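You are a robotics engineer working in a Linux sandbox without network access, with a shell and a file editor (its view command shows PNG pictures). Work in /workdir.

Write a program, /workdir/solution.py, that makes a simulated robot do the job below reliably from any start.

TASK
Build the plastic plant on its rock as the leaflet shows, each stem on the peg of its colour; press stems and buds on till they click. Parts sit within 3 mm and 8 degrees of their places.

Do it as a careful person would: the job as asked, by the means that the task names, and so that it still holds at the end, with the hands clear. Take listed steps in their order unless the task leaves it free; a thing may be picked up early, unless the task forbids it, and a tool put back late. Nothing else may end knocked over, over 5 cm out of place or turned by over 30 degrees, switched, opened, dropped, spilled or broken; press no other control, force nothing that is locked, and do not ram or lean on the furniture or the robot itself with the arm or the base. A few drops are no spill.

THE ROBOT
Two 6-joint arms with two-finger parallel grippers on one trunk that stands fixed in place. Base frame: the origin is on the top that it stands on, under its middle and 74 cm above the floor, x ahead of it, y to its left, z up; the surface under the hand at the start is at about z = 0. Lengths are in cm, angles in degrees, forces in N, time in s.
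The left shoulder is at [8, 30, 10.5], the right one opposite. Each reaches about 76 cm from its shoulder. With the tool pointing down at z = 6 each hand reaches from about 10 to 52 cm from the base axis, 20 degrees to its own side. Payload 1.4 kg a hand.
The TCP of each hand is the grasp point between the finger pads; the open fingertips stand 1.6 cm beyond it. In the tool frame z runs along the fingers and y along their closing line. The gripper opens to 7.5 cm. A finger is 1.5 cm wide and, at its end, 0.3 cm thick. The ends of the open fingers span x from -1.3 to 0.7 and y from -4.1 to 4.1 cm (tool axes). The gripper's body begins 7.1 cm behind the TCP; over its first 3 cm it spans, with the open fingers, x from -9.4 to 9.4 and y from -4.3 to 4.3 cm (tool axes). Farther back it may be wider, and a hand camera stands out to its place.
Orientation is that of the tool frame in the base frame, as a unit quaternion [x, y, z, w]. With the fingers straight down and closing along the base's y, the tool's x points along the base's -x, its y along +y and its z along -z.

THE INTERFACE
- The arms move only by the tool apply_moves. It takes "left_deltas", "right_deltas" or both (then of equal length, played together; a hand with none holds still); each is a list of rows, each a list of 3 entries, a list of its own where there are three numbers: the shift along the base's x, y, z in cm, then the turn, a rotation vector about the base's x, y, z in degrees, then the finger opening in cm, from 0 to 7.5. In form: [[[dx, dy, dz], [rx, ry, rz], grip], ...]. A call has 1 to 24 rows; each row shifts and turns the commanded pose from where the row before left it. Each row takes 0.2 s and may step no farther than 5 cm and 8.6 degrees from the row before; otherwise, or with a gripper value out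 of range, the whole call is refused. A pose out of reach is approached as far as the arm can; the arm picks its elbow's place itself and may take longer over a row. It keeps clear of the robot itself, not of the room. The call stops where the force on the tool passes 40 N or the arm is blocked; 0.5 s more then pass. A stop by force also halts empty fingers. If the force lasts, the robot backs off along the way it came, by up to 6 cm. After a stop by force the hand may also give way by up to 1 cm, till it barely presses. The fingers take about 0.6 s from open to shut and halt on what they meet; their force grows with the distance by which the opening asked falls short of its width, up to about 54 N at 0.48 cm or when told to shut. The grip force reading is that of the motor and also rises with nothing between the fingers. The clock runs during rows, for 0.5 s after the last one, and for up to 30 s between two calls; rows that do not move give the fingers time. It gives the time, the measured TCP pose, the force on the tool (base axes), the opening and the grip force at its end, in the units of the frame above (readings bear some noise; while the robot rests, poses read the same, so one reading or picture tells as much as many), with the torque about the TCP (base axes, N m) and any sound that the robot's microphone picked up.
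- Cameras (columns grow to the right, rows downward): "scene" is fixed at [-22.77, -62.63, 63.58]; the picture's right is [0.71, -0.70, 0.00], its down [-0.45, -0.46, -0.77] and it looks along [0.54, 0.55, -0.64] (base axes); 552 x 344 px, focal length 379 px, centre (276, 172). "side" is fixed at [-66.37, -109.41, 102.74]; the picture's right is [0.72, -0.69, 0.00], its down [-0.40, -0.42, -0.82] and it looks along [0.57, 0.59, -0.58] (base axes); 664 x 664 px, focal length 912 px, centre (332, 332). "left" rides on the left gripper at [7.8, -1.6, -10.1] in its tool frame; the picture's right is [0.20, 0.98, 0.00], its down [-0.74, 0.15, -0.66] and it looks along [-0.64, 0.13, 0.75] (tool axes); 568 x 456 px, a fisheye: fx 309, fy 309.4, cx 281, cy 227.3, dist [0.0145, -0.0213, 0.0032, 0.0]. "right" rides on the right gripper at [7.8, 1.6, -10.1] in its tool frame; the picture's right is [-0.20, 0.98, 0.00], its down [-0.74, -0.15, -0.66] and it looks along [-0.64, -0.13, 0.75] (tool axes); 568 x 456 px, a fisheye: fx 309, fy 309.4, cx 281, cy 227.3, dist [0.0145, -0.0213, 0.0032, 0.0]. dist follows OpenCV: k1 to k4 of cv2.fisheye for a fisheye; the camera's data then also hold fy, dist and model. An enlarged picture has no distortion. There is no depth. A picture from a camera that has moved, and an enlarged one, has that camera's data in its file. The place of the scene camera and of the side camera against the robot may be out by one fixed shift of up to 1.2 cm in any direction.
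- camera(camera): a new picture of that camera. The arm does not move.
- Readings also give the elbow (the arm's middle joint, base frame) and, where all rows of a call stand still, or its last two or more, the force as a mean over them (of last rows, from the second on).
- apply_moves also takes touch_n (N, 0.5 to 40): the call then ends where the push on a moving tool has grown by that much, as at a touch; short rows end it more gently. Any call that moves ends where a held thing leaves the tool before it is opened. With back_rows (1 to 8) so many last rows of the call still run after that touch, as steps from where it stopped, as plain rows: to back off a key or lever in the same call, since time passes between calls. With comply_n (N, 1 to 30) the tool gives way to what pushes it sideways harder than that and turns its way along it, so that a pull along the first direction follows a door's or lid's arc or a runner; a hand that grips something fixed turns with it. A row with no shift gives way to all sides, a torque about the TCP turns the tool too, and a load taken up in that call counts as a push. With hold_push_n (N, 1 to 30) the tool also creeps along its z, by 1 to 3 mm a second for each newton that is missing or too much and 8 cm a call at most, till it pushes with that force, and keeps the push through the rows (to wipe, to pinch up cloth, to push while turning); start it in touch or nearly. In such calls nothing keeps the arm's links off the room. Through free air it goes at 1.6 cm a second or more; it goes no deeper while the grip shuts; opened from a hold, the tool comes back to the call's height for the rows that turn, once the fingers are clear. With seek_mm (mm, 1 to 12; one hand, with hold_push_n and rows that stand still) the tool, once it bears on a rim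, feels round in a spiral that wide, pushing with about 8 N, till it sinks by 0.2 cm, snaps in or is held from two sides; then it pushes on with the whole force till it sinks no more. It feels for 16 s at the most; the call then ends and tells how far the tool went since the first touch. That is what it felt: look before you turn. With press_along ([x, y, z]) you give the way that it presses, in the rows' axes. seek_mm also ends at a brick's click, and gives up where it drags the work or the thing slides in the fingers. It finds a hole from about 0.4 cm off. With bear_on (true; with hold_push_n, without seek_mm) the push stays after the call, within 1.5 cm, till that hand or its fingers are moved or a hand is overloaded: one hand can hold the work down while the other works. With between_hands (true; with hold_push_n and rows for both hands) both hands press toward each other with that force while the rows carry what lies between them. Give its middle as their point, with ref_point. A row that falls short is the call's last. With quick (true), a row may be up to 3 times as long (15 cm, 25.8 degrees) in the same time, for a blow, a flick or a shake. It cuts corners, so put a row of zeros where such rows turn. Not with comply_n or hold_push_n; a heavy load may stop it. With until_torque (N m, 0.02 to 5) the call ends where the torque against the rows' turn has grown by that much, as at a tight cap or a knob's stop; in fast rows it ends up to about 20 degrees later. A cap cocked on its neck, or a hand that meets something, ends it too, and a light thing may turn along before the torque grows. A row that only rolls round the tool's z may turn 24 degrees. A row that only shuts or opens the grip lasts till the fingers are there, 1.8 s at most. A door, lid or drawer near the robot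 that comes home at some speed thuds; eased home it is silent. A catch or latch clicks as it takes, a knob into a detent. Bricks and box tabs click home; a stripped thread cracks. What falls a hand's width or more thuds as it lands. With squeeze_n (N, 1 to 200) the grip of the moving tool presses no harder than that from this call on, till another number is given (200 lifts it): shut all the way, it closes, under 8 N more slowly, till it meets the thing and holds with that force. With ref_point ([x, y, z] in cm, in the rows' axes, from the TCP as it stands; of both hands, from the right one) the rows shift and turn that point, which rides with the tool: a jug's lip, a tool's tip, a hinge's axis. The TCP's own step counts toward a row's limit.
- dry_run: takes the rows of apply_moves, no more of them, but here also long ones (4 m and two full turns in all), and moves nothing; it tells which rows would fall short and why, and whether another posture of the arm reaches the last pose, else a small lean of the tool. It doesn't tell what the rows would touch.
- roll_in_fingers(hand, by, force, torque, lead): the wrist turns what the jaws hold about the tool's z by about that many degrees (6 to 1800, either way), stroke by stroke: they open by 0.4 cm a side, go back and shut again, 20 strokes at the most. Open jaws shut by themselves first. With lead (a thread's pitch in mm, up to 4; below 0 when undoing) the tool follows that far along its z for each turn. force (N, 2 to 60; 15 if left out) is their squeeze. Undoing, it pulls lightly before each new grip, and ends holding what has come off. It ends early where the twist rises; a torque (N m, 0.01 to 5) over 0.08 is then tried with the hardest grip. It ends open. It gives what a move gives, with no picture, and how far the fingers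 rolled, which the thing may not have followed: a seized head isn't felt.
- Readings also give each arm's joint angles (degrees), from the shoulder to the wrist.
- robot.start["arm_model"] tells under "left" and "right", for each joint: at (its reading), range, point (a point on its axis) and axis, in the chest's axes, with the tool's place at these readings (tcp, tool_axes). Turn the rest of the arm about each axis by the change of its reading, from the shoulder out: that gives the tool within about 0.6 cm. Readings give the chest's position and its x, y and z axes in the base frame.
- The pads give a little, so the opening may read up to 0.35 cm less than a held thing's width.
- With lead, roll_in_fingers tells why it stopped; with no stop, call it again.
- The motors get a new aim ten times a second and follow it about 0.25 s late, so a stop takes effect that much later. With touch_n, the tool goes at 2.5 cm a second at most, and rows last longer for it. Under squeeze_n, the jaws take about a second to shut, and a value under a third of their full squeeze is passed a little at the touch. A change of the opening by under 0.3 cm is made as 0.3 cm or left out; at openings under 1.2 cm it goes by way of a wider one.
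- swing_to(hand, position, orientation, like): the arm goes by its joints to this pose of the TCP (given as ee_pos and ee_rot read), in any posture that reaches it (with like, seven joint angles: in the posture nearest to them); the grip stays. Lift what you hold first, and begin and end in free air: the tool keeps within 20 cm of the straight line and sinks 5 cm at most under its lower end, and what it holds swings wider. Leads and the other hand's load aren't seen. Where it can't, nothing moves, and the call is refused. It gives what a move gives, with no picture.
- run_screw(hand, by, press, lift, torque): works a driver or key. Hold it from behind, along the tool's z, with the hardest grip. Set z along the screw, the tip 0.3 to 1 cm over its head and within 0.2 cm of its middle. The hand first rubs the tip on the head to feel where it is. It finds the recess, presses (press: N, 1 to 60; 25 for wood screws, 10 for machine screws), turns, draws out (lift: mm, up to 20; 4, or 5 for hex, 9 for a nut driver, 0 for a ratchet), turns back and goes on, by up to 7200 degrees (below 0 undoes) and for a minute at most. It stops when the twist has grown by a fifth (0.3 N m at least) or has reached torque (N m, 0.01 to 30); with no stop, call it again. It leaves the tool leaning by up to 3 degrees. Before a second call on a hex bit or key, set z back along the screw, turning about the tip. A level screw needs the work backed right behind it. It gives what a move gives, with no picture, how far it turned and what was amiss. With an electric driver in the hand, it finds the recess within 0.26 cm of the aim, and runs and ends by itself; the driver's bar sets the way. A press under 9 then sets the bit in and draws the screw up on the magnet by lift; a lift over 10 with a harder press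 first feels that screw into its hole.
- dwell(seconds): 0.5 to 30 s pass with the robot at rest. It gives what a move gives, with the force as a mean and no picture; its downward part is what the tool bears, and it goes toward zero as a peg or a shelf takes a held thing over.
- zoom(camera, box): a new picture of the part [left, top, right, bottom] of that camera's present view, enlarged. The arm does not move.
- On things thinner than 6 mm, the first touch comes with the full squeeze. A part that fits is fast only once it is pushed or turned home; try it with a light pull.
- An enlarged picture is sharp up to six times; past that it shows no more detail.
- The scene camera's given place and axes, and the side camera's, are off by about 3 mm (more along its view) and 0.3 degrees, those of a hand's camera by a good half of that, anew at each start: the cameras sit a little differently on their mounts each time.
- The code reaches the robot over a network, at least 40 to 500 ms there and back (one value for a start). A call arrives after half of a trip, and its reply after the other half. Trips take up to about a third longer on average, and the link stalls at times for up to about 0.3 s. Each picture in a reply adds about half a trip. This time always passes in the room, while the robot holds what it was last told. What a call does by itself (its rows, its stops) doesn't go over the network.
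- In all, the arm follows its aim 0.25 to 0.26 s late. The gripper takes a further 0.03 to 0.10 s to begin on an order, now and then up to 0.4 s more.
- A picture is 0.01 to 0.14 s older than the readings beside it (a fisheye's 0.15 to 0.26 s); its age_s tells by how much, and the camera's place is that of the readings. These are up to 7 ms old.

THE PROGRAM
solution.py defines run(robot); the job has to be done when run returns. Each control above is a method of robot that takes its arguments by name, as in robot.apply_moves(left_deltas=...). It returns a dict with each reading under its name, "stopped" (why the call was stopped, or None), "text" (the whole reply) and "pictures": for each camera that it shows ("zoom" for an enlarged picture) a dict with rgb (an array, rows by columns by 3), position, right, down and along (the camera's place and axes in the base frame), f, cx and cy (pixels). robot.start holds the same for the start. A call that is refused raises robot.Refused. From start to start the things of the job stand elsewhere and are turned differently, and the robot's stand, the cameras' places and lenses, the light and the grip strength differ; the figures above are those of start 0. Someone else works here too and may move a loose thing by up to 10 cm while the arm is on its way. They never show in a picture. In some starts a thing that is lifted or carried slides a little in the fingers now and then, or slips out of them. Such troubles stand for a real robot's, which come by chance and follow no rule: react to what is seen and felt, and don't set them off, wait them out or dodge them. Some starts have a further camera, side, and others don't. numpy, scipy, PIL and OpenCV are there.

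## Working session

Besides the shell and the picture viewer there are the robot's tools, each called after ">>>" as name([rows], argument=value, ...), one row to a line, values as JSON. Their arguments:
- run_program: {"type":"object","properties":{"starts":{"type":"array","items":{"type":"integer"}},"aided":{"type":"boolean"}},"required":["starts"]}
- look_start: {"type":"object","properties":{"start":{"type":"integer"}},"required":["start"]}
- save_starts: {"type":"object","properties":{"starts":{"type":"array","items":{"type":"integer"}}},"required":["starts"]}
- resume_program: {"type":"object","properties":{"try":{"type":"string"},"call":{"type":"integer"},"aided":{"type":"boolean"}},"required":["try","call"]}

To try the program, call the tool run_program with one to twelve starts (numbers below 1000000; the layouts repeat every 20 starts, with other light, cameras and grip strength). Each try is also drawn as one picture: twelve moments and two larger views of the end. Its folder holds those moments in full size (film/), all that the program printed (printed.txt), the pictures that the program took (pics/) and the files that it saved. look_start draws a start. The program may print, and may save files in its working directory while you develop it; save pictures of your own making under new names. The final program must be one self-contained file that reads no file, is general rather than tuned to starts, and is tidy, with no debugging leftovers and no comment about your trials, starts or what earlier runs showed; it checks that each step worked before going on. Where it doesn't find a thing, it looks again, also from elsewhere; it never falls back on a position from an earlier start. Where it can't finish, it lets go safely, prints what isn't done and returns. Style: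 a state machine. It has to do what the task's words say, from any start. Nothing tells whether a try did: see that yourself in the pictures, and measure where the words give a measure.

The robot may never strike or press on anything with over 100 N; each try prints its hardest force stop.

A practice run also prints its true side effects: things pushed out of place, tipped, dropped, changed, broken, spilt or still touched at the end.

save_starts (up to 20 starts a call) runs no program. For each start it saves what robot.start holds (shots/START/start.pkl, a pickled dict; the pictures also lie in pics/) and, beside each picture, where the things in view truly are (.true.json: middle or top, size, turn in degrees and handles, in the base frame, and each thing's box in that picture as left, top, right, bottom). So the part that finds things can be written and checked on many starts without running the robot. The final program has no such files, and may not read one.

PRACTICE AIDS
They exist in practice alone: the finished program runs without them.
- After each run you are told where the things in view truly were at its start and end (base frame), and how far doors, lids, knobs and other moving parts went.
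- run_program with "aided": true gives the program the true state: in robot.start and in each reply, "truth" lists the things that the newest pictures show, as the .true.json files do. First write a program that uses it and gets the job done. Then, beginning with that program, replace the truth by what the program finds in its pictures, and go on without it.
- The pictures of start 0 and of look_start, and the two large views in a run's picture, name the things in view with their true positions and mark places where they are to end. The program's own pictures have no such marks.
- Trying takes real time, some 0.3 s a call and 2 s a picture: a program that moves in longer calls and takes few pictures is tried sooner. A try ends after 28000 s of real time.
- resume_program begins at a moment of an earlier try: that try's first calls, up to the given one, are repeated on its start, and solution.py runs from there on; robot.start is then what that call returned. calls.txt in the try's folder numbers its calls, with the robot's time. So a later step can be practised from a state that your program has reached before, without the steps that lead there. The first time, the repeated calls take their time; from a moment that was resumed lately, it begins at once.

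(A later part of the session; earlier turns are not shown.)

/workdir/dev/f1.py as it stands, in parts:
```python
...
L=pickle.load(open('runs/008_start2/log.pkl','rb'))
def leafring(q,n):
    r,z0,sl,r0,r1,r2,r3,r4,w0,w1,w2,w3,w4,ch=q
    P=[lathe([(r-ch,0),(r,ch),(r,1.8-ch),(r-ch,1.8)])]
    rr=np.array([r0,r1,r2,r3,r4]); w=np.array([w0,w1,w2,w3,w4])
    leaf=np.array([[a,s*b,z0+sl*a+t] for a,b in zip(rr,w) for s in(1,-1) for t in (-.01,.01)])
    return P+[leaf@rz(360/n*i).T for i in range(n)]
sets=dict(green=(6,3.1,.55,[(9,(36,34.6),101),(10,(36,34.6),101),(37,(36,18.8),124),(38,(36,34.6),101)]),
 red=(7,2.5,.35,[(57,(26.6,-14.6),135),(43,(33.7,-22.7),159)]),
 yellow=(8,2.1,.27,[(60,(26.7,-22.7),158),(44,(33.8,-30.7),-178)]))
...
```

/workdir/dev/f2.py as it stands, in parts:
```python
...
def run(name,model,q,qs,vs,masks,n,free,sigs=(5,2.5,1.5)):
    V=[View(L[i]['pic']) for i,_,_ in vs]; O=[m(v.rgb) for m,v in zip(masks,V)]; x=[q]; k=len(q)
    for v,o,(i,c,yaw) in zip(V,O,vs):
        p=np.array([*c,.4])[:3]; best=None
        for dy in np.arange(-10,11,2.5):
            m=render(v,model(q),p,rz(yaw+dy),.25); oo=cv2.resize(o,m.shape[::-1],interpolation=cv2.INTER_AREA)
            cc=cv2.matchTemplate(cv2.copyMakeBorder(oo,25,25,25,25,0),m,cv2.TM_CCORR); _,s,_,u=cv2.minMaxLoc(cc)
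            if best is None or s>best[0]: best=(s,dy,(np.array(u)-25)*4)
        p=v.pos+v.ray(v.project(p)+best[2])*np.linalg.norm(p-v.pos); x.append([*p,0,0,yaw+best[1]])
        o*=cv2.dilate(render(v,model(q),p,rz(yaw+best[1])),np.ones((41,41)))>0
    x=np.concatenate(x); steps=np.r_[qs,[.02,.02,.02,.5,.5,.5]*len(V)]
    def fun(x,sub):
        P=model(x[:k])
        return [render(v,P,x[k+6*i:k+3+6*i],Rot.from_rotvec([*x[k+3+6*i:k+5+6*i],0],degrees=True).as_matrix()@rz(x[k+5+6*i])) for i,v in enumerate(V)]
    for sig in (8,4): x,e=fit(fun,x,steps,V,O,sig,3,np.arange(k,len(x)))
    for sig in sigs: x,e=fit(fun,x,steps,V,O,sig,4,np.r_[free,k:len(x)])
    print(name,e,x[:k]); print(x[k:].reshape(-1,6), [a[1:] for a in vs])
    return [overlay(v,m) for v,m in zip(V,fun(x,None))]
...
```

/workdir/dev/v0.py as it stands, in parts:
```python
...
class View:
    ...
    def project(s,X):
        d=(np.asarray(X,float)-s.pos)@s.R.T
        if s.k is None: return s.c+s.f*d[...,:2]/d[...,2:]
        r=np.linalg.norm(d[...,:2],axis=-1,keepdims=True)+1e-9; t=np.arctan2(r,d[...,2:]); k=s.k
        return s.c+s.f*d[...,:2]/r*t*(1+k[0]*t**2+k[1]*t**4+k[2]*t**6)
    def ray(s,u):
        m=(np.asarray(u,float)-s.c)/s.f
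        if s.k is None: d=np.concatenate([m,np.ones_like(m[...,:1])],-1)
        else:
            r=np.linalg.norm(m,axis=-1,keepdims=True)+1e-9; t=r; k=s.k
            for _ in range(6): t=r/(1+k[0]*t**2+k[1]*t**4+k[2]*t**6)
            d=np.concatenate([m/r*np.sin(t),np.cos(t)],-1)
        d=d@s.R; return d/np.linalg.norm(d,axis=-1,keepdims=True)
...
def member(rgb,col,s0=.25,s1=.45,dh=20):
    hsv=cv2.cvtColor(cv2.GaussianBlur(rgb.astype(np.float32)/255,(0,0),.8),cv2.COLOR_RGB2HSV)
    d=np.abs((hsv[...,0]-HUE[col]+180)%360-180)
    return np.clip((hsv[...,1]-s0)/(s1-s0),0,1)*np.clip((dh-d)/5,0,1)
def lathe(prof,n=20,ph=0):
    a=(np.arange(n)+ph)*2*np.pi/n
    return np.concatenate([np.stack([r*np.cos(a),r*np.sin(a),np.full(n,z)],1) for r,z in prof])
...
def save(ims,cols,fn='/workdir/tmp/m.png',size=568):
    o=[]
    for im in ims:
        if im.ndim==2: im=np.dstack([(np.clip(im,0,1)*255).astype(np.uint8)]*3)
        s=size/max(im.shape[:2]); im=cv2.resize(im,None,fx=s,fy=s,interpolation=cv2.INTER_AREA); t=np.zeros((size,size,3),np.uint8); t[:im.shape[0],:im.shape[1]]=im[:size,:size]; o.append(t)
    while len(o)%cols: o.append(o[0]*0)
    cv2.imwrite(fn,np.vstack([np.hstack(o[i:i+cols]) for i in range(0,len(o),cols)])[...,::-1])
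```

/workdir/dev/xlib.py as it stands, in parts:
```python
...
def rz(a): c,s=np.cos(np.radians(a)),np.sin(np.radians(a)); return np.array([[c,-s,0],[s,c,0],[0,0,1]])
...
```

View /workdir/tmp/m.png

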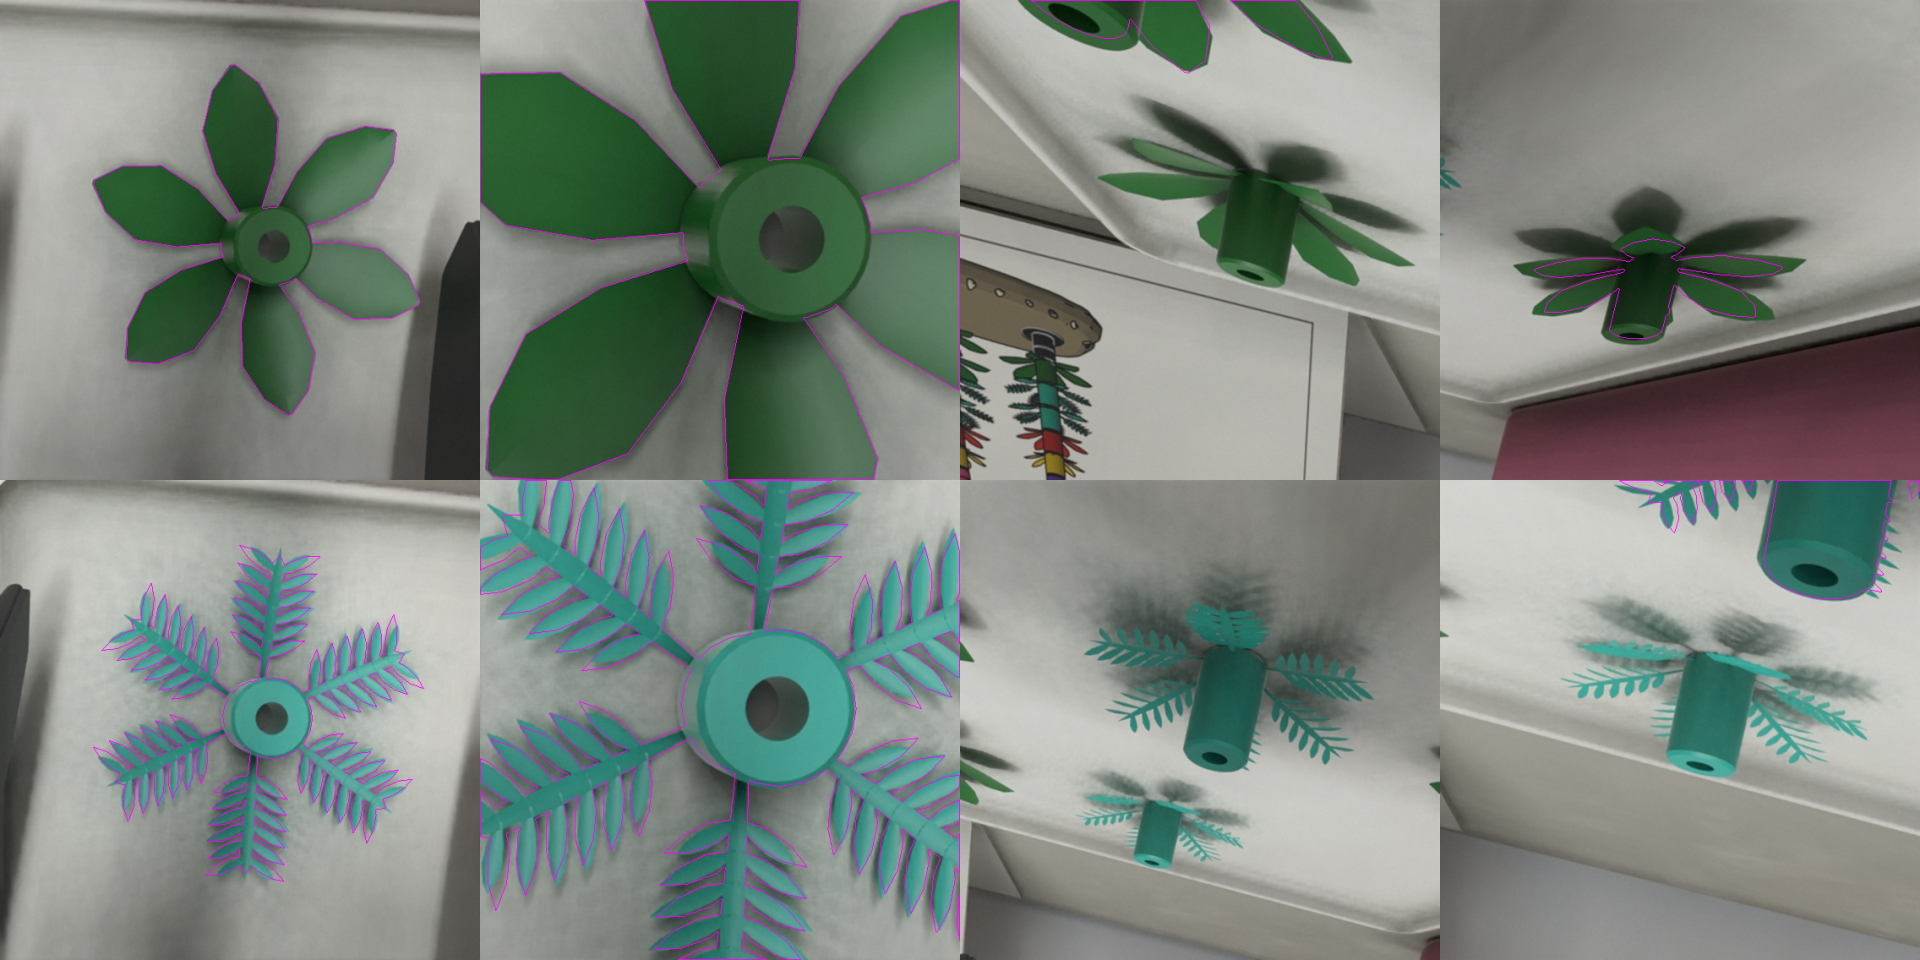

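```bash
cd /workdir; cat > dev/f3.py <<'E'
import sys; sys.path.insert(0,'dev')
from f2 import *
import json
T=json.load(open('shots/2/pics/000_side.true.json'))['things']
def ident(i):
    v=View(L[i]['pic']); b=min(T,key=lambda t:np.linalg.norm(v.project(t['centre'])-284)+1e5*((np.array(t['centre'])-v.pos)@v.R[2]<0)); print(i,b['name'],b['centre'],v.project(b['centre'])); return (i,tuple(b['centre'][:2]),b['yaw'])
def frond2(q,n=6):
    r,z0,sl,rt,wr,a0,da,l0,l1,l2,ang,w,ch=q
    P=[lathe([(r-ch,0),(r,ch),(r,1.8-ch),(r-ch,1.8)])]
    Z=lambda a:z0+sl*a
    F=[np.array([[a,s*b,Z(a)+t] for a,b in((.55,.3*wr),(1.3,.85*wr),(1.95,wr),(rt-.35,.6*wr),(rt,.01)) for s in(1,-1) for t in(-.012,.012)])]
    for k in range(6):
        for s in(1,-1):
            a=a0+da*k; u=k/2.5-1; l=l0+l1*u+l2*u*u; d=np.array([np.cos(ang),s*np.sin(ang)]); e=np.array([-d[1],d[0]])
            pts=[np.array([a,0])+d*l*t+e*w*b for t,b in((0,.3),(0,-.3),(.3,.85),(.3,-.85),(.58,1),(.58,-1),(.85,.6),(.85,-.6),(1,0))]
            F.append(np.array([[x,y,Z(x)+t] for x,y in pts for t in(-.012,.012)]))
    return P+[f@rz(60*i).T for i in range(n) for f in F]
if __name__=='__main__':
    ims=[]
    M=lambda c,a,b:(lambda rgb:member(rgb,c,a,b))
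    for i in (35,36,37,38): ident(i)
    v=View(L[38]['pic']); hsv=cv2.cvtColor(v.rgb.astype(np.float32)/255,cv2.COLOR_RGB2HSV)
    for u in[(245,350),(230,370),(260,330),(150,320),(245,250),(130,280),(245,290)]: print(u,v.rgb[u[1],u[0]],hsv[u[1],u[0]])
    ims+=run('green',lambda q:leafring(q,6),np.array([.63,0,.24,.55,1.35,2.09,2.72,3.07,.18,.54,.67,.41,.04,.05]),np.r_[[.015]*2,.008,[.03]*5,[.015]*6],sets['green'][3][:2]+[(37,(36,18.8),124)],[M('green',.12,.25)]*2+[M('green',.35,.5)]*2,6,np.r_[0:3,4:13])
    ims+=run('teal',frond2,np.array([.63,0,.24,2.9,.1,1.04,.28,.7,-.08,-.1,1.0,.085,.05]),np.r_[.015,.015,.008,.03,.01,.02,.005,.02,.02,.02,.02,.008,.01],[(5,(27,34.6),147),(6,(27,34.6),147),ident(35),ident(36)],[M('teal',.15,.35)]*2+[M('teal',.35,.5)]*2,6,np.r_[0:12],(2.5,1.5))
    save(ims,4,size=480)
E
sed -i 's/cv2.copyMakeBorder(oo,25,25,25,25,0)/cv2.copyMakeBorder(oo,25,25,25,25,0)/' dev/f2.py; time python3 dev/f3.py
```

```text
35 feathery teal leaf ring [36.0, 26.7, 1.3] [275.414 295.912]
36 feathery teal leaf ring [45.0, 26.7, 1.3] [287.244 311.283]
37 broad green leaf ring [45.0, 18.8, 1.3] [325.094 327.223]
38 broad green leaf ring [36.0, 34.6, 1.3] [211.871 347.819]
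(245, 350) [22 45 24] [125.217   0.511   0.176]
(230, 370) [23 45 24] [122.727   0.489   0.176]
(260, 330) [20 42 21] [122.727   0.524   0.165]
(150, 320) [43 76 40] [115.      0.474   0.298]
(245, 250) [42 49 38] [98.182  0.224  0.192]
(130, 280) [50 57 47] [102.      0.175   0.224]
(245, 290) [30 72 32] [122.857   0.583   0.282]
green 0.079298615 [ 0.64  -0.016  0.242  0.55   1.371  2.12   2.754  3.096  0.183  0.549  0.681  0.414  0.043  0.05 ]
[[ 36.345  34.699   0.914   2.224   2.588  98.341]
 [ 36.34   34.69    0.983   1.993   2.398  98.33 ]
 [ 36.735  18.973  -0.877   3.485  -0.397 124.13 ]] [((36, 34.6), 101), ((36, 34.6), 101), ((36, 18.8), 124)]
35 feathery teal leaf ring [36.0, 26.7, 1.3] [275.414 295.912]
36 feathery teal leaf ring [45.0, 26.7, 1.3] [287.244 311.283]
teal 0.13920765 [ 0.636 -0.024  0.259  2.827  0.119  1.078  0.277  0.801 -0.038 -0.244  1.13   0.093  0.05 ]
[[ 27.233  34.814   1.283   2.444   2.989 144.31 ]
 [ 27.245  34.81    1.181   2.105   2.954 144.293]
 [ 35.827  27.287   0.026   2.699   0.805 134.883]
 [ 46.123  27.284  -0.494   3.977   0.377 115.908]] [((27, 34.6), 147), ((27, 34.6), 147), ((36.0, 26.7), 136.0), ((45.0, 26.7), 113.0)]
real	0m15.266s
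user	0m18.176s
sys	0m1.718s
```

```bash
cd /workdir; sed -i 's/(37,(36,18.8),124)\]/ident(37),ident(38)]/; s/M(.green.,.35,.5)/M("green",.28,.42)/; s/M(.teal.,.35,.5)/M("teal",.28,.45)/' dev/f3.py; python3 dev/f3.py | tail -14
```

```text
37 broad green leaf ring [45.0, 18.8, 1.3] [325.094 327.223]
38 broad green leaf ring [36.0, 34.6, 1.3] [211.871 347.819]
green 0.084142216 [0.639 0.132 0.246 0.55  1.345 2.082 2.718 3.05  0.182 0.539 0.669 0.401 0.037 0.05 ]
[[36.3   34.703  1.011  2.257  2.692 98.339]
 [36.291 34.695  1.102  2.031  2.712 98.329]
 [45.435 19.056 -0.78   3.067  4.724 87.247]
 [36.177 35.379  0.232  2.565  0.881 99.801]] [((36, 34.6), 101), ((36, 34.6), 101), ((45.0, 18.8), 90.0), ((36.0, 34.6), 101.0)]
35 feathery teal leaf ring [36.0, 26.7, 1.3] [275.414 295.912]
36 feathery teal leaf ring [45.0, 26.7, 1.3] [287.244 311.283]
teal 0.13539907 [ 0.641 -0.02   0.263  2.836  0.12   1.082  0.278  0.803 -0.038 -0.241  1.13   0.094  0.05 ]
[[ 27.24   34.816   1.209   2.375   2.721 144.305]
 [ 27.25   34.811   1.118   2.035   2.891 144.288]
 [ 35.786  27.282   0.038   2.781   0.787 134.978]
 [ 45.868  27.259  -0.42    3.627   0.237 114.8  ]] [((27, 34.6), 147), ((27, 34.6), 147), ((36.0, 26.7), 136.0), ((45.0, 26.7), 113.0)]
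```

View /workdir/tmp/m.png

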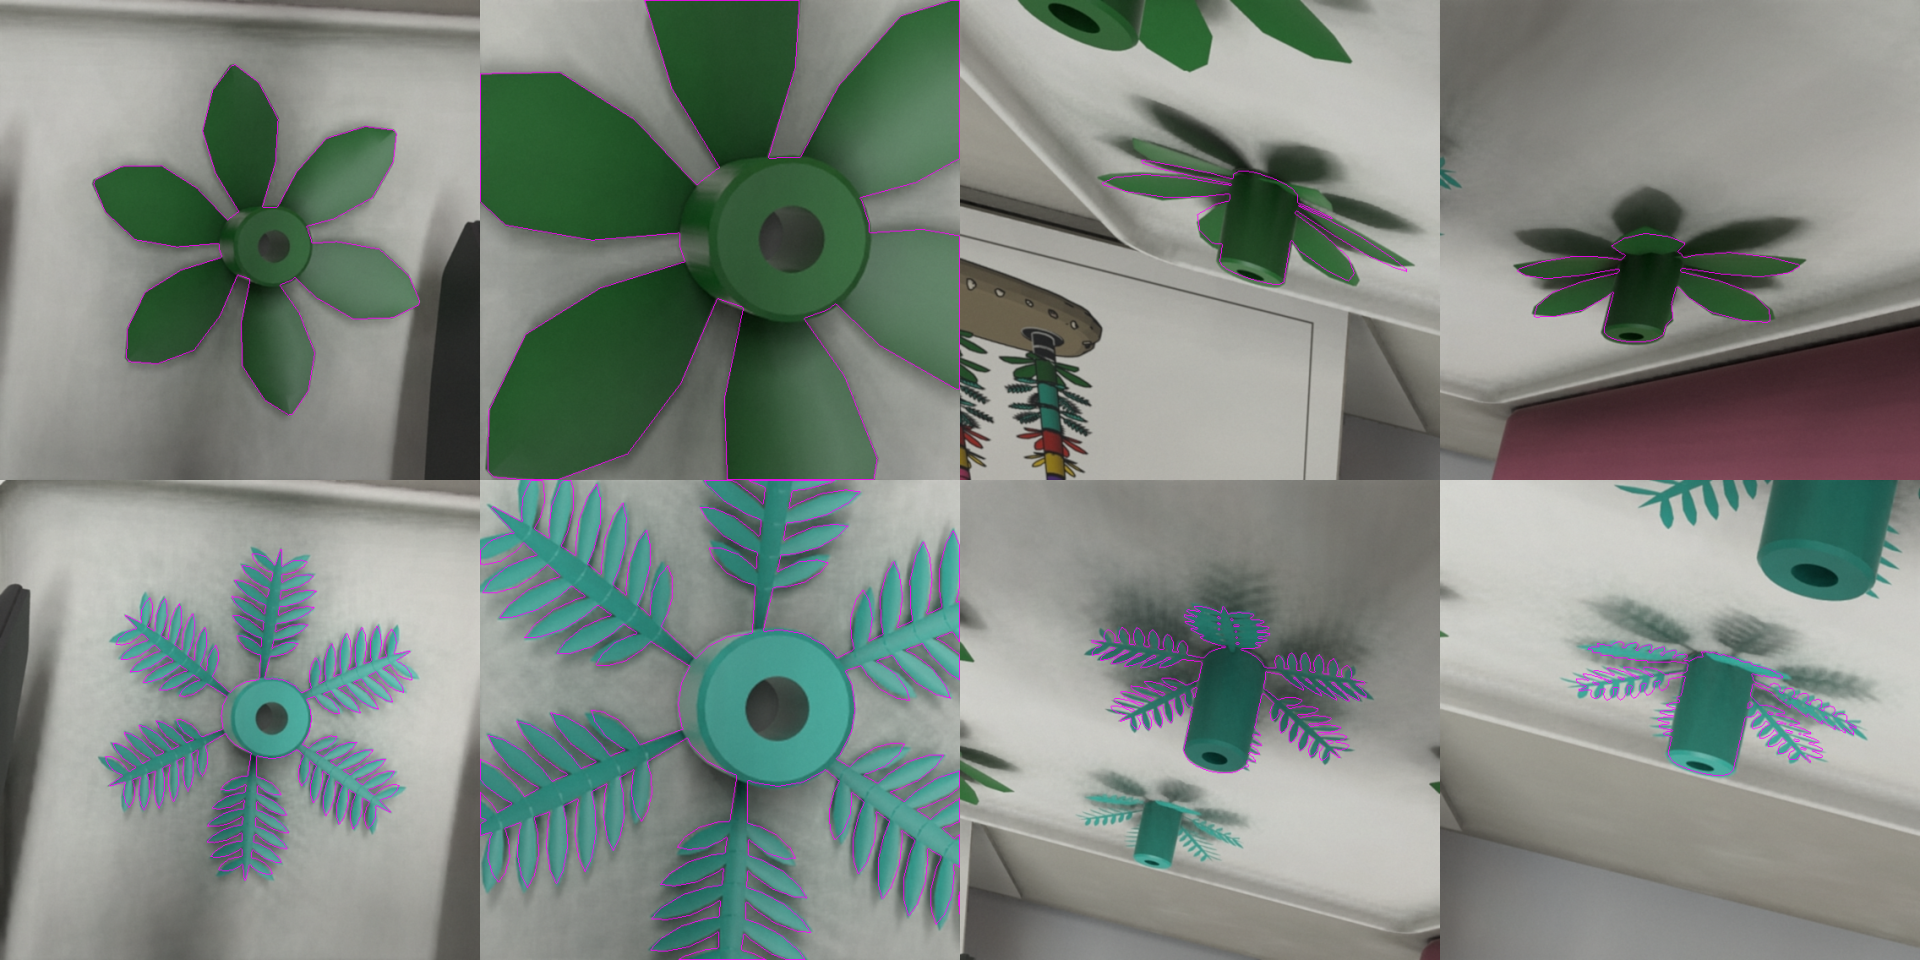

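```bash
cd /workdir; cat > dev/v1.py <<'E'
from v0 import *
from scipy.ndimage import map_coordinates
def unit(v): return v/(np.linalg.norm(v,axis=-1,keepdims=True)+1e-12)
def sample(im,u):
    sh=u.shape[:-1]; u=u.reshape(-1,2).astype(np.float32); n=len(u); pad=-n%1024
    u=np.concatenate([u,np.zeros((pad,2),np.float32)]).reshape(-1,1024,2)
    o=cv2.remap(im,u,None,cv2.INTER_LINEAR,borderMode=cv2.BORDER_CONSTANT)
    return o.reshape((-1,)+im.shape[2:])[:n].reshape(sh+im.shape[2:])
def contour(v,pieces,p,R,step=4,inner=False):
    V=np.concatenate(pieces); U=v.project(V@R.T+p); H,W=v.rgb.shape[:2]; im=np.zeros((H,W),np.uint8); i=0; A=[];B=[]
    Uf=U.astype(np.float32)
    for P in pieces:
        h=cv2.convexHull(Uf[i:i+len(P)],returnPoints=False)[:,0]+i; i+=len(P)
        cv2.fillConvexPoly(im,np.round(U[h]*16).astype(np.int32),255,8,4); A.append(h); B.append(np.roll(h,-1))
    A=np.concatenate(A); B=np.concatenate(B); d=U[B]-U[A]; l=np.linalg.norm(d,axis=1); s=np.cumsum(l); t=np.arange(step/2,s[-1],step); k=np.searchsorted(s,t); f=1-(s[k]-t)/l[k]
    n=unit(d[k]@np.array([[0,-1],[1,0.]])); u=U[A[k]]+d[k]*f[:,None]
    ok=(u>3).all(1)&(u<[W-4,H-4]).all(1)
    if not inner: ok&=sample(im,u+2*n)<100
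    return A[k][ok],B[k][ok],f[ok,None],n[ok]
def lab(rgb,s=1.0):
    x=cv2.GaussianBlur(rgb.astype(np.float32),(0,0),s); return np.log(x+25)
def edge_ev(rgb):
    I=lab(rgb)
    def ev(u,n): 
        g=np.linalg.norm(sample(I,u+1.2*n)-sample(I,u-1.2*n),axis=-1); return g*g/(g*g+.15**2)*(1+np.minimum(g,.8))
    return ev
def mask_ev(O):
    O=O.astype(np.float32)
    return lambda u,n:np.maximum(sample(O,u-1.2*n)-sample(O,u+1.2*n),0)
def emfit(model,q,qsd,views,evs,poses,psd,sigs=(10,6,3,2,1.3),it=6,inner=False):
    q=np.array(q,float); q0=q.copy(); k=len(q); poses=[[np.array(p,float),R.copy()] for p,R in poses]; nv=len(views); off=np.zeros(k+6*nv); sd=np.r_[qsd,np.tile(psd,nv)]
    for sig in sigs:
        for _ in range(it):
            P=model(q); V=np.concatenate(P); dV=[(np.concatenate(model(q+1e-3*np.eye(k)[j]))-V)/1e-3 for j in range(k)]
            Hs=np.diag(1/sd**2); g=-off/sd**2; Q=[]
            for i,(v,ev,(p,R)) in enumerate(zip(views,evs,poses)):
                a,b,f,n=contour(v,P,p,R,3,inner); X=(V[a]*(1-f)+V[b]*f)@R.T; u=v.project(X+p)
                G=np.stack([((v.project(X+p+1e-3*e)-u)*n).sum(1)/1e-3 for e in np.eye(3)],1)
                J=np.zeros((len(u),len(sd))); J[:,k+6*i:k+6*i+3]=G; J[:,k+6*i+3:k+6*i+6]=np.cross(X,G)*np.pi/180
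                for j in range(k): J[:,j]=(((dV[j][a]*(1-f)+dV[j][b]*f)@R.T)*G).sum(1)
                d=np.linspace(-2.5*sig,2.5*sig,int(5*sig)+7); w=ev(u[:,None]+d[None,:,None]*n[:,None],n[:,None])**2*np.exp(-.5*(d/sig)**2)*(d[1]-d[0])
                W=w.sum(1); db=(w*d).sum(1)/(W+1e-9); wt=W/(W+.3); Q.append(wt.mean()); wt=wt/sig**2/4
                Hs+=J.T@(J*wt[:,None]); g+=J.T@(wt*db)
            dx=np.linalg.solve(Hs,g)*1.3; off+=dx; q+=dx[:k]
            for i in range(nv): poses[i][0]+=dx[k+6*i:k+6*i+3]; poses[i][1]=Rot.from_rotvec(dx[k+6*i+3:k+6*i+6],degrees=True).as_matrix()@poses[i][1]
    return q,poses,Q
def draw(v,P,p,R,im=None,col=(255,0,255),inner=False):
    im=v.rgb.copy() if im is None else im
    V=np.concatenate(P); a,b,f,n=contour(v,P,p,R,2,inner); u=np.round(v.project((V[a]*(1-f)+V[b]*f)@R.T+p)).astype(int); im[u[:,1],u[:,0]]=col; return im
def at(v,u,ref,local=(0,0,0),R=np.eye(3),dist=None):
    return v.pos+v.ray(u)*(dist or np.linalg.norm(np.array(ref)-v.pos))-R@np.array(local,float)
E
cat > dev/f4.py <<'E'
import sys; sys.path.insert(0,'dev')
from v1 import *
L=pickle.load(open('runs/008_start2/log.pkl','rb'))
save([L[i]['pic']['rgb'] for i in (21,24,30,31,45,46,47,48,49,50,51,52)],4,size=480)
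E
python3 dev/f4.py
```

```text
(no output)
```

View /workdir/tmp/m.png

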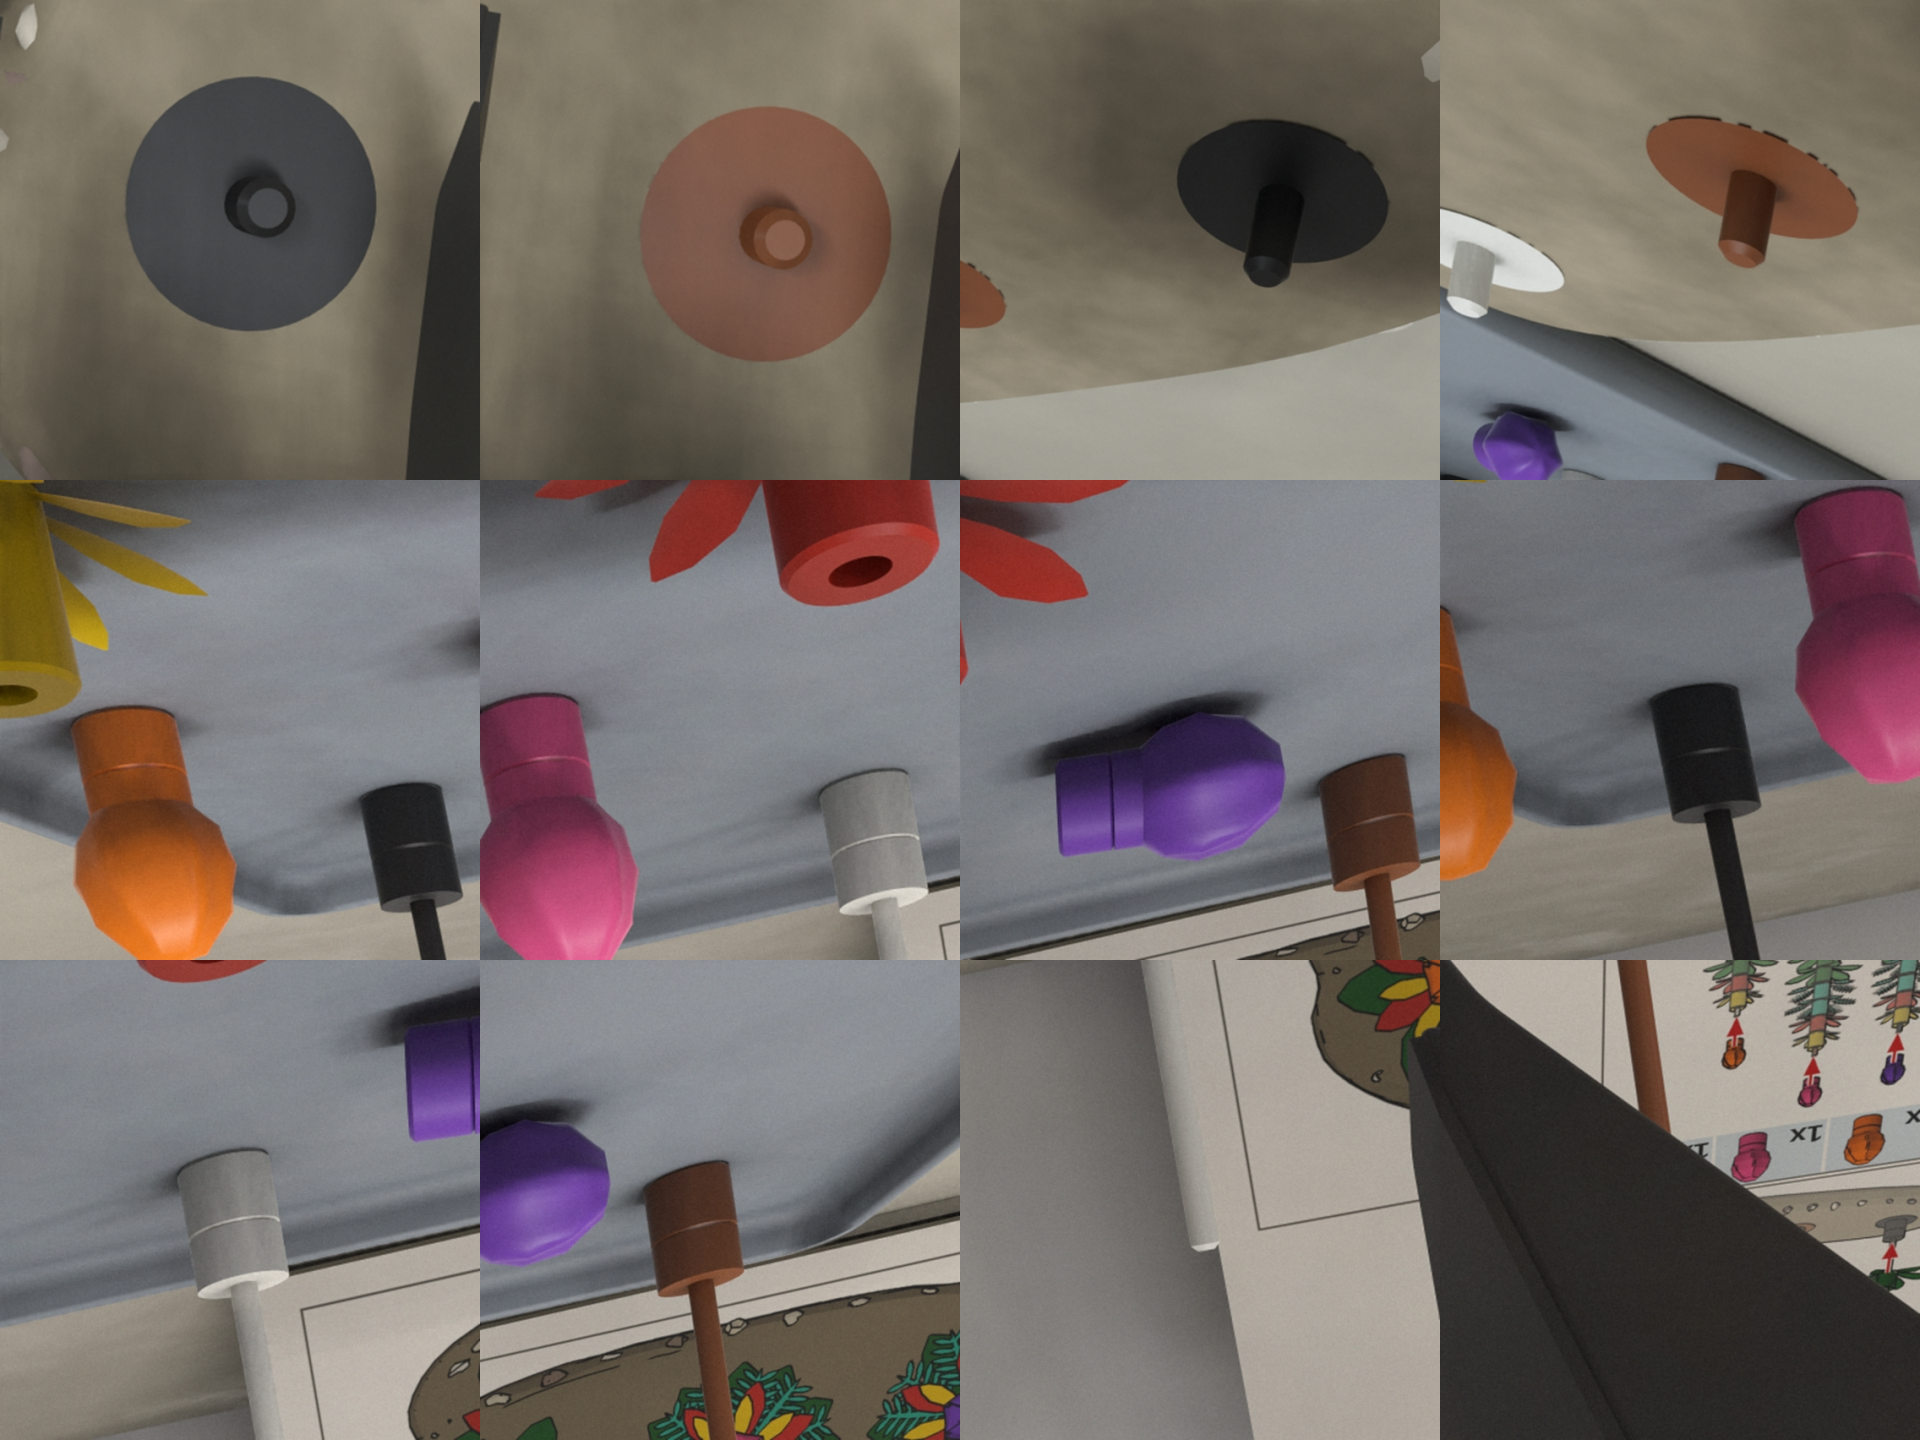

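```bash
cd /workdir; cat > dev/f4.py <<'E'
import sys; sys.path.insert(0,'dev')
from v1 import *
L=pickle.load(open('runs/008_start2/log.pkl','rb'))
W=lambda i:View(L[i]['pic']); k=568/480; I=np.eye(3); ims=[]
def show(name,model,V,r,inner=False):
    q,poses,Q=r; print(name,q,np.round(Q,2))
    for v,(p,R) in zip(V,poses): print('   ',p,R[:,2]); ims.append(draw(v,model(q),p,R,inner=inner))
peg=lambda q:[lathe([(q[0],-.02),(q[0],0)],40),lathe([(q[1],0),(q[1],q[2]-q[3]),(q[1]-q[4],q[2])],24)]
V=[W(21),W(24),W(30),W(31)]
U=[(251,204),(286,234),(322,191),(312,177)]; ref=[(33,8.5,2.8),(33,2,2.8),(33,8.5,2.8),(33,2,2.8)]
show('peg',peg,V,emfit(peg,[1.3,.3,1.1,.1,.1],[1e-4,.1,.3,.1,.1],V,[edge_ev(v.rgb) for v in V],[(at(v,np.array(u)*k,r),I) for v,u,r in zip(V,U,ref)],[1,1,1,3,3,1e-3],inner=True),True)
stem=lambda q:[lathe([(q[0],0),(q[0],q[1])],24),lathe([(q[2],q[1]),(q[2],11.7)],16)]
V=[W(48),W(49),W(50),W(45)]
U=[(255,215),(262,198),(205,210),(405,320)]; ref=[(46,-30.7,.4),(46,-22.7,.4),(46,-14.7,.4),(46,-30.7,.4)]; U[0]=(252,218);U[1]=(222,205);U[2]=(206,215);U[3]=(402,316)
U[0]=(254,218)
show('stem',stem,V,emfit(stem,[.7,1.6,.2],[1e-4,.3,.1],V,[edge_ev(v.rgb) for v in V],[(at(v,np.array(u)*k,r),I) for v,u,r in zip(V,U,ref)],[1,1,1,2,2,1e-3],(14,10,6,3,2,1.3)))
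bud=lambda q:[lathe([(q[0],0),(q[0],q[1])],24),lathe([(q[2],q[1]),(q[3],q[4]),(q[5],q[6]),(q[7],q[8]),(q[9],q[10])],24)]
V=[W(45),W(46),W(47),W(43),W(44)]
U=[(123*k,242*k),(48*k,232*k),(100*k,328*k),(96,412),(418,432)]; ref=[(40,-30.7,.4),(40,-22.7,.4),(40,-16,1.1),(40,-22.7,.4),(40,-30.7,.4)]
Rl=Rot.from_euler('x',-84,degrees=True).as_matrix()
show('bud',bud,V,emfit(bud,[.62,1.25,.62,.9,1.7,.97,2.2,.75,2.8,.2,3.2],[1e-4]+[.15]*10,V,[mask_ev(member(v.rgb,c,.4,.55)) for v,c in zip(V,('orange','pink','purple','pink','orange'))],[(at(v,np.array(u),r),R) for v,u,r,R in zip(V,U,ref,[I,I,Rl,I,I])],[1,1,1,3,3,3],(20,14,10,6,3,2,1.3)))
save(ims,5,size=384)
E
time python3 dev/f4.py
```

```text
peg [1.3   0.282 0.933 0.109 0.085] [0.9  0.78 0.91 0.87]
    [33.355  8.75   3.062] [-0.048  0.02   0.999]
    [33.277  1.735  3.129] [-0.033  0.027  0.999]
    [33.041  9.666  1.818] [-0.022 -0.032  0.999]
    [32.894  2.944  1.607] [-0.019 -0.038  0.999]
stem [0.7   1.824 0.209] [0.96 0.64 0.93 0.96]
    [ 46.644 -30.834   0.427] [0.004 0.01  1.   ]
    [ 46.162 -22.736   0.422] [0.017 0.008 1.   ]Traceback (most recent call last):
  File "/workdir/dev/f4.py", line 16, in <module>
    show('stem',stem,V,emfit(stem,[.7,1.6,.2],[1e-4,.3,.1],V,[edge_ev(v.rgb) for v in V],[(at(v,np.array(u)*k,r),I) for v,u,r in zip(V,U,ref)],[1,1,1,2,2,1e-3],(14,10,6,3,2,1.3)))
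    ~~~~^^^^^^^^^^^^^^^^^^^^^^^^^^^^^^^^^^^^^^^^^^^^^^^^^^^^^^^^^^^^^^^^^^^^^^^^^^^^^^^^^^^^^^^^^^^^^^^^^^^^^^^^^^^^^^^^^^^^^^^^^^^^^^^^^^^^^^^^^^^^^^^^^^^^^^^^^^^^^^^^^^^^^^^^^^^
  File "/workdir/dev/f4.py", line 7, in show
    for v,(p,R) in zip(V,poses): print('   ',p,R[:,2]); ims.append(draw(v,model(q),p,R,inner=inner))
                                                                   ~~~~^^^^^^^^^^^^^^^^^^^^^^^^^^^^
  File "/workdir/dev/v1.py", line 49, in draw
    V=np.concatenate(P); a,b,f,n=contour(v,P,p,R,2,inner); u=np.round(v.project((V[a]*(1-f)+V[b]*f)@R.T+p)).astype(int); im[u[:,1],u[:,0]]=col; return im
                                                                                                                         ~~^^^^^^^^^^^^^^^
IndexError: index 569 is out of bounds for axis 0 with size 568

real	0m0.650s
user	0m0.801s
sys	0m0.048s
```

View /workdir/tmp/m.png

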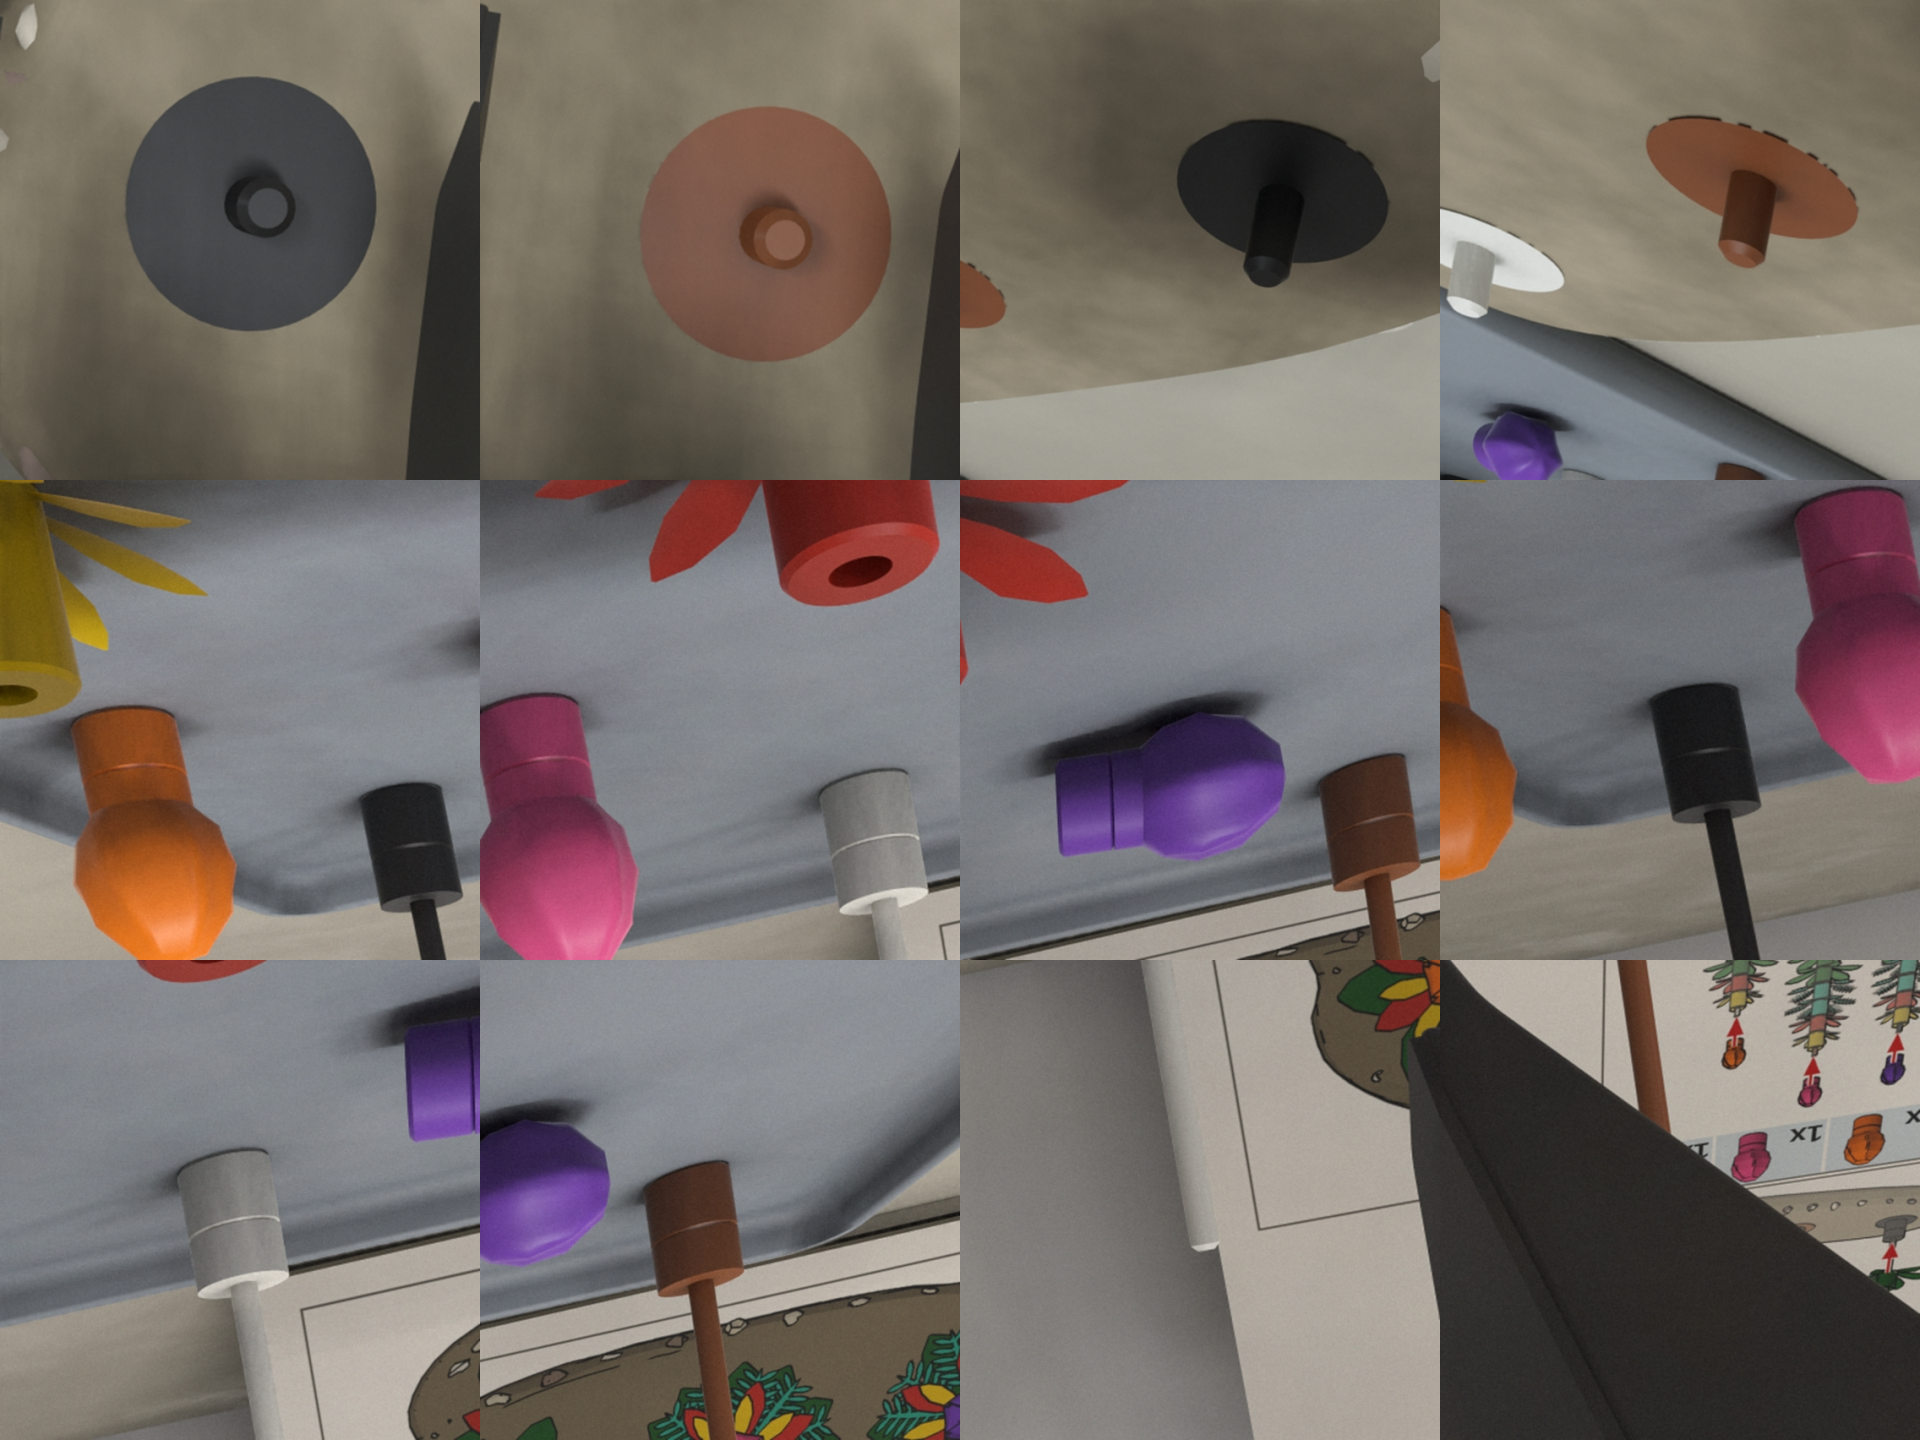

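```bash
cd /workdir; python3 - <<'E'
s=open('dev/v1.py').read()
s=s.replace("u=U[A[k]]+d[k]*f[:,None]","u=v.project((V[A[k]]*(1-f[:,None])+V[B[k]]*f[:,None])@R.T+p)")
open('dev/v1.py','w').write(s)
E
python3 dev/f4.py
```

```text
peg [1.3   0.282 0.933 0.109 0.085] [0.9  0.78 0.91 0.87]
    [33.355  8.75   3.062] [-0.048  0.02   0.999]
    [33.277  1.735  3.129] [-0.033  0.027  0.999]
    [33.041  9.666  1.818] [-0.022 -0.032  0.999]
    [32.894  2.944  1.607] [-0.019 -0.038  0.999]
stem [0.7   1.824 0.209] [0.96 0.64 0.93 0.96]
    [ 46.644 -30.833   0.427] [0.004 0.01  1.   ]
    [ 46.159 -22.736   0.423] [0.017 0.008 1.   ]
    [ 46.506 -14.613   0.216] [0.004 0.013 1.   ]
    [ 46.702 -30.854   0.404] [0.002 0.01  1.   ]
bud [0.62  1.275 0.716 0.865 1.485 0.972 1.953 0.804 2.518 0.385 3.016] [0.81 0.65 0.64 0.77 0.84]
    [ 39.612 -32.29    0.854] [-0.083  0.05   0.995]
    [ 40.    -26.766   0.587] [0.003 0.012 1.   ]
    [ 41.579 -20.448   1.269] [0.006 0.998 0.062]
    [ 40.118 -26.787   0.555] [0.004 0.007 1.   ]
    [ 39.664 -32.316   0.8  ] [-0.016  0.019  1.   ]
```

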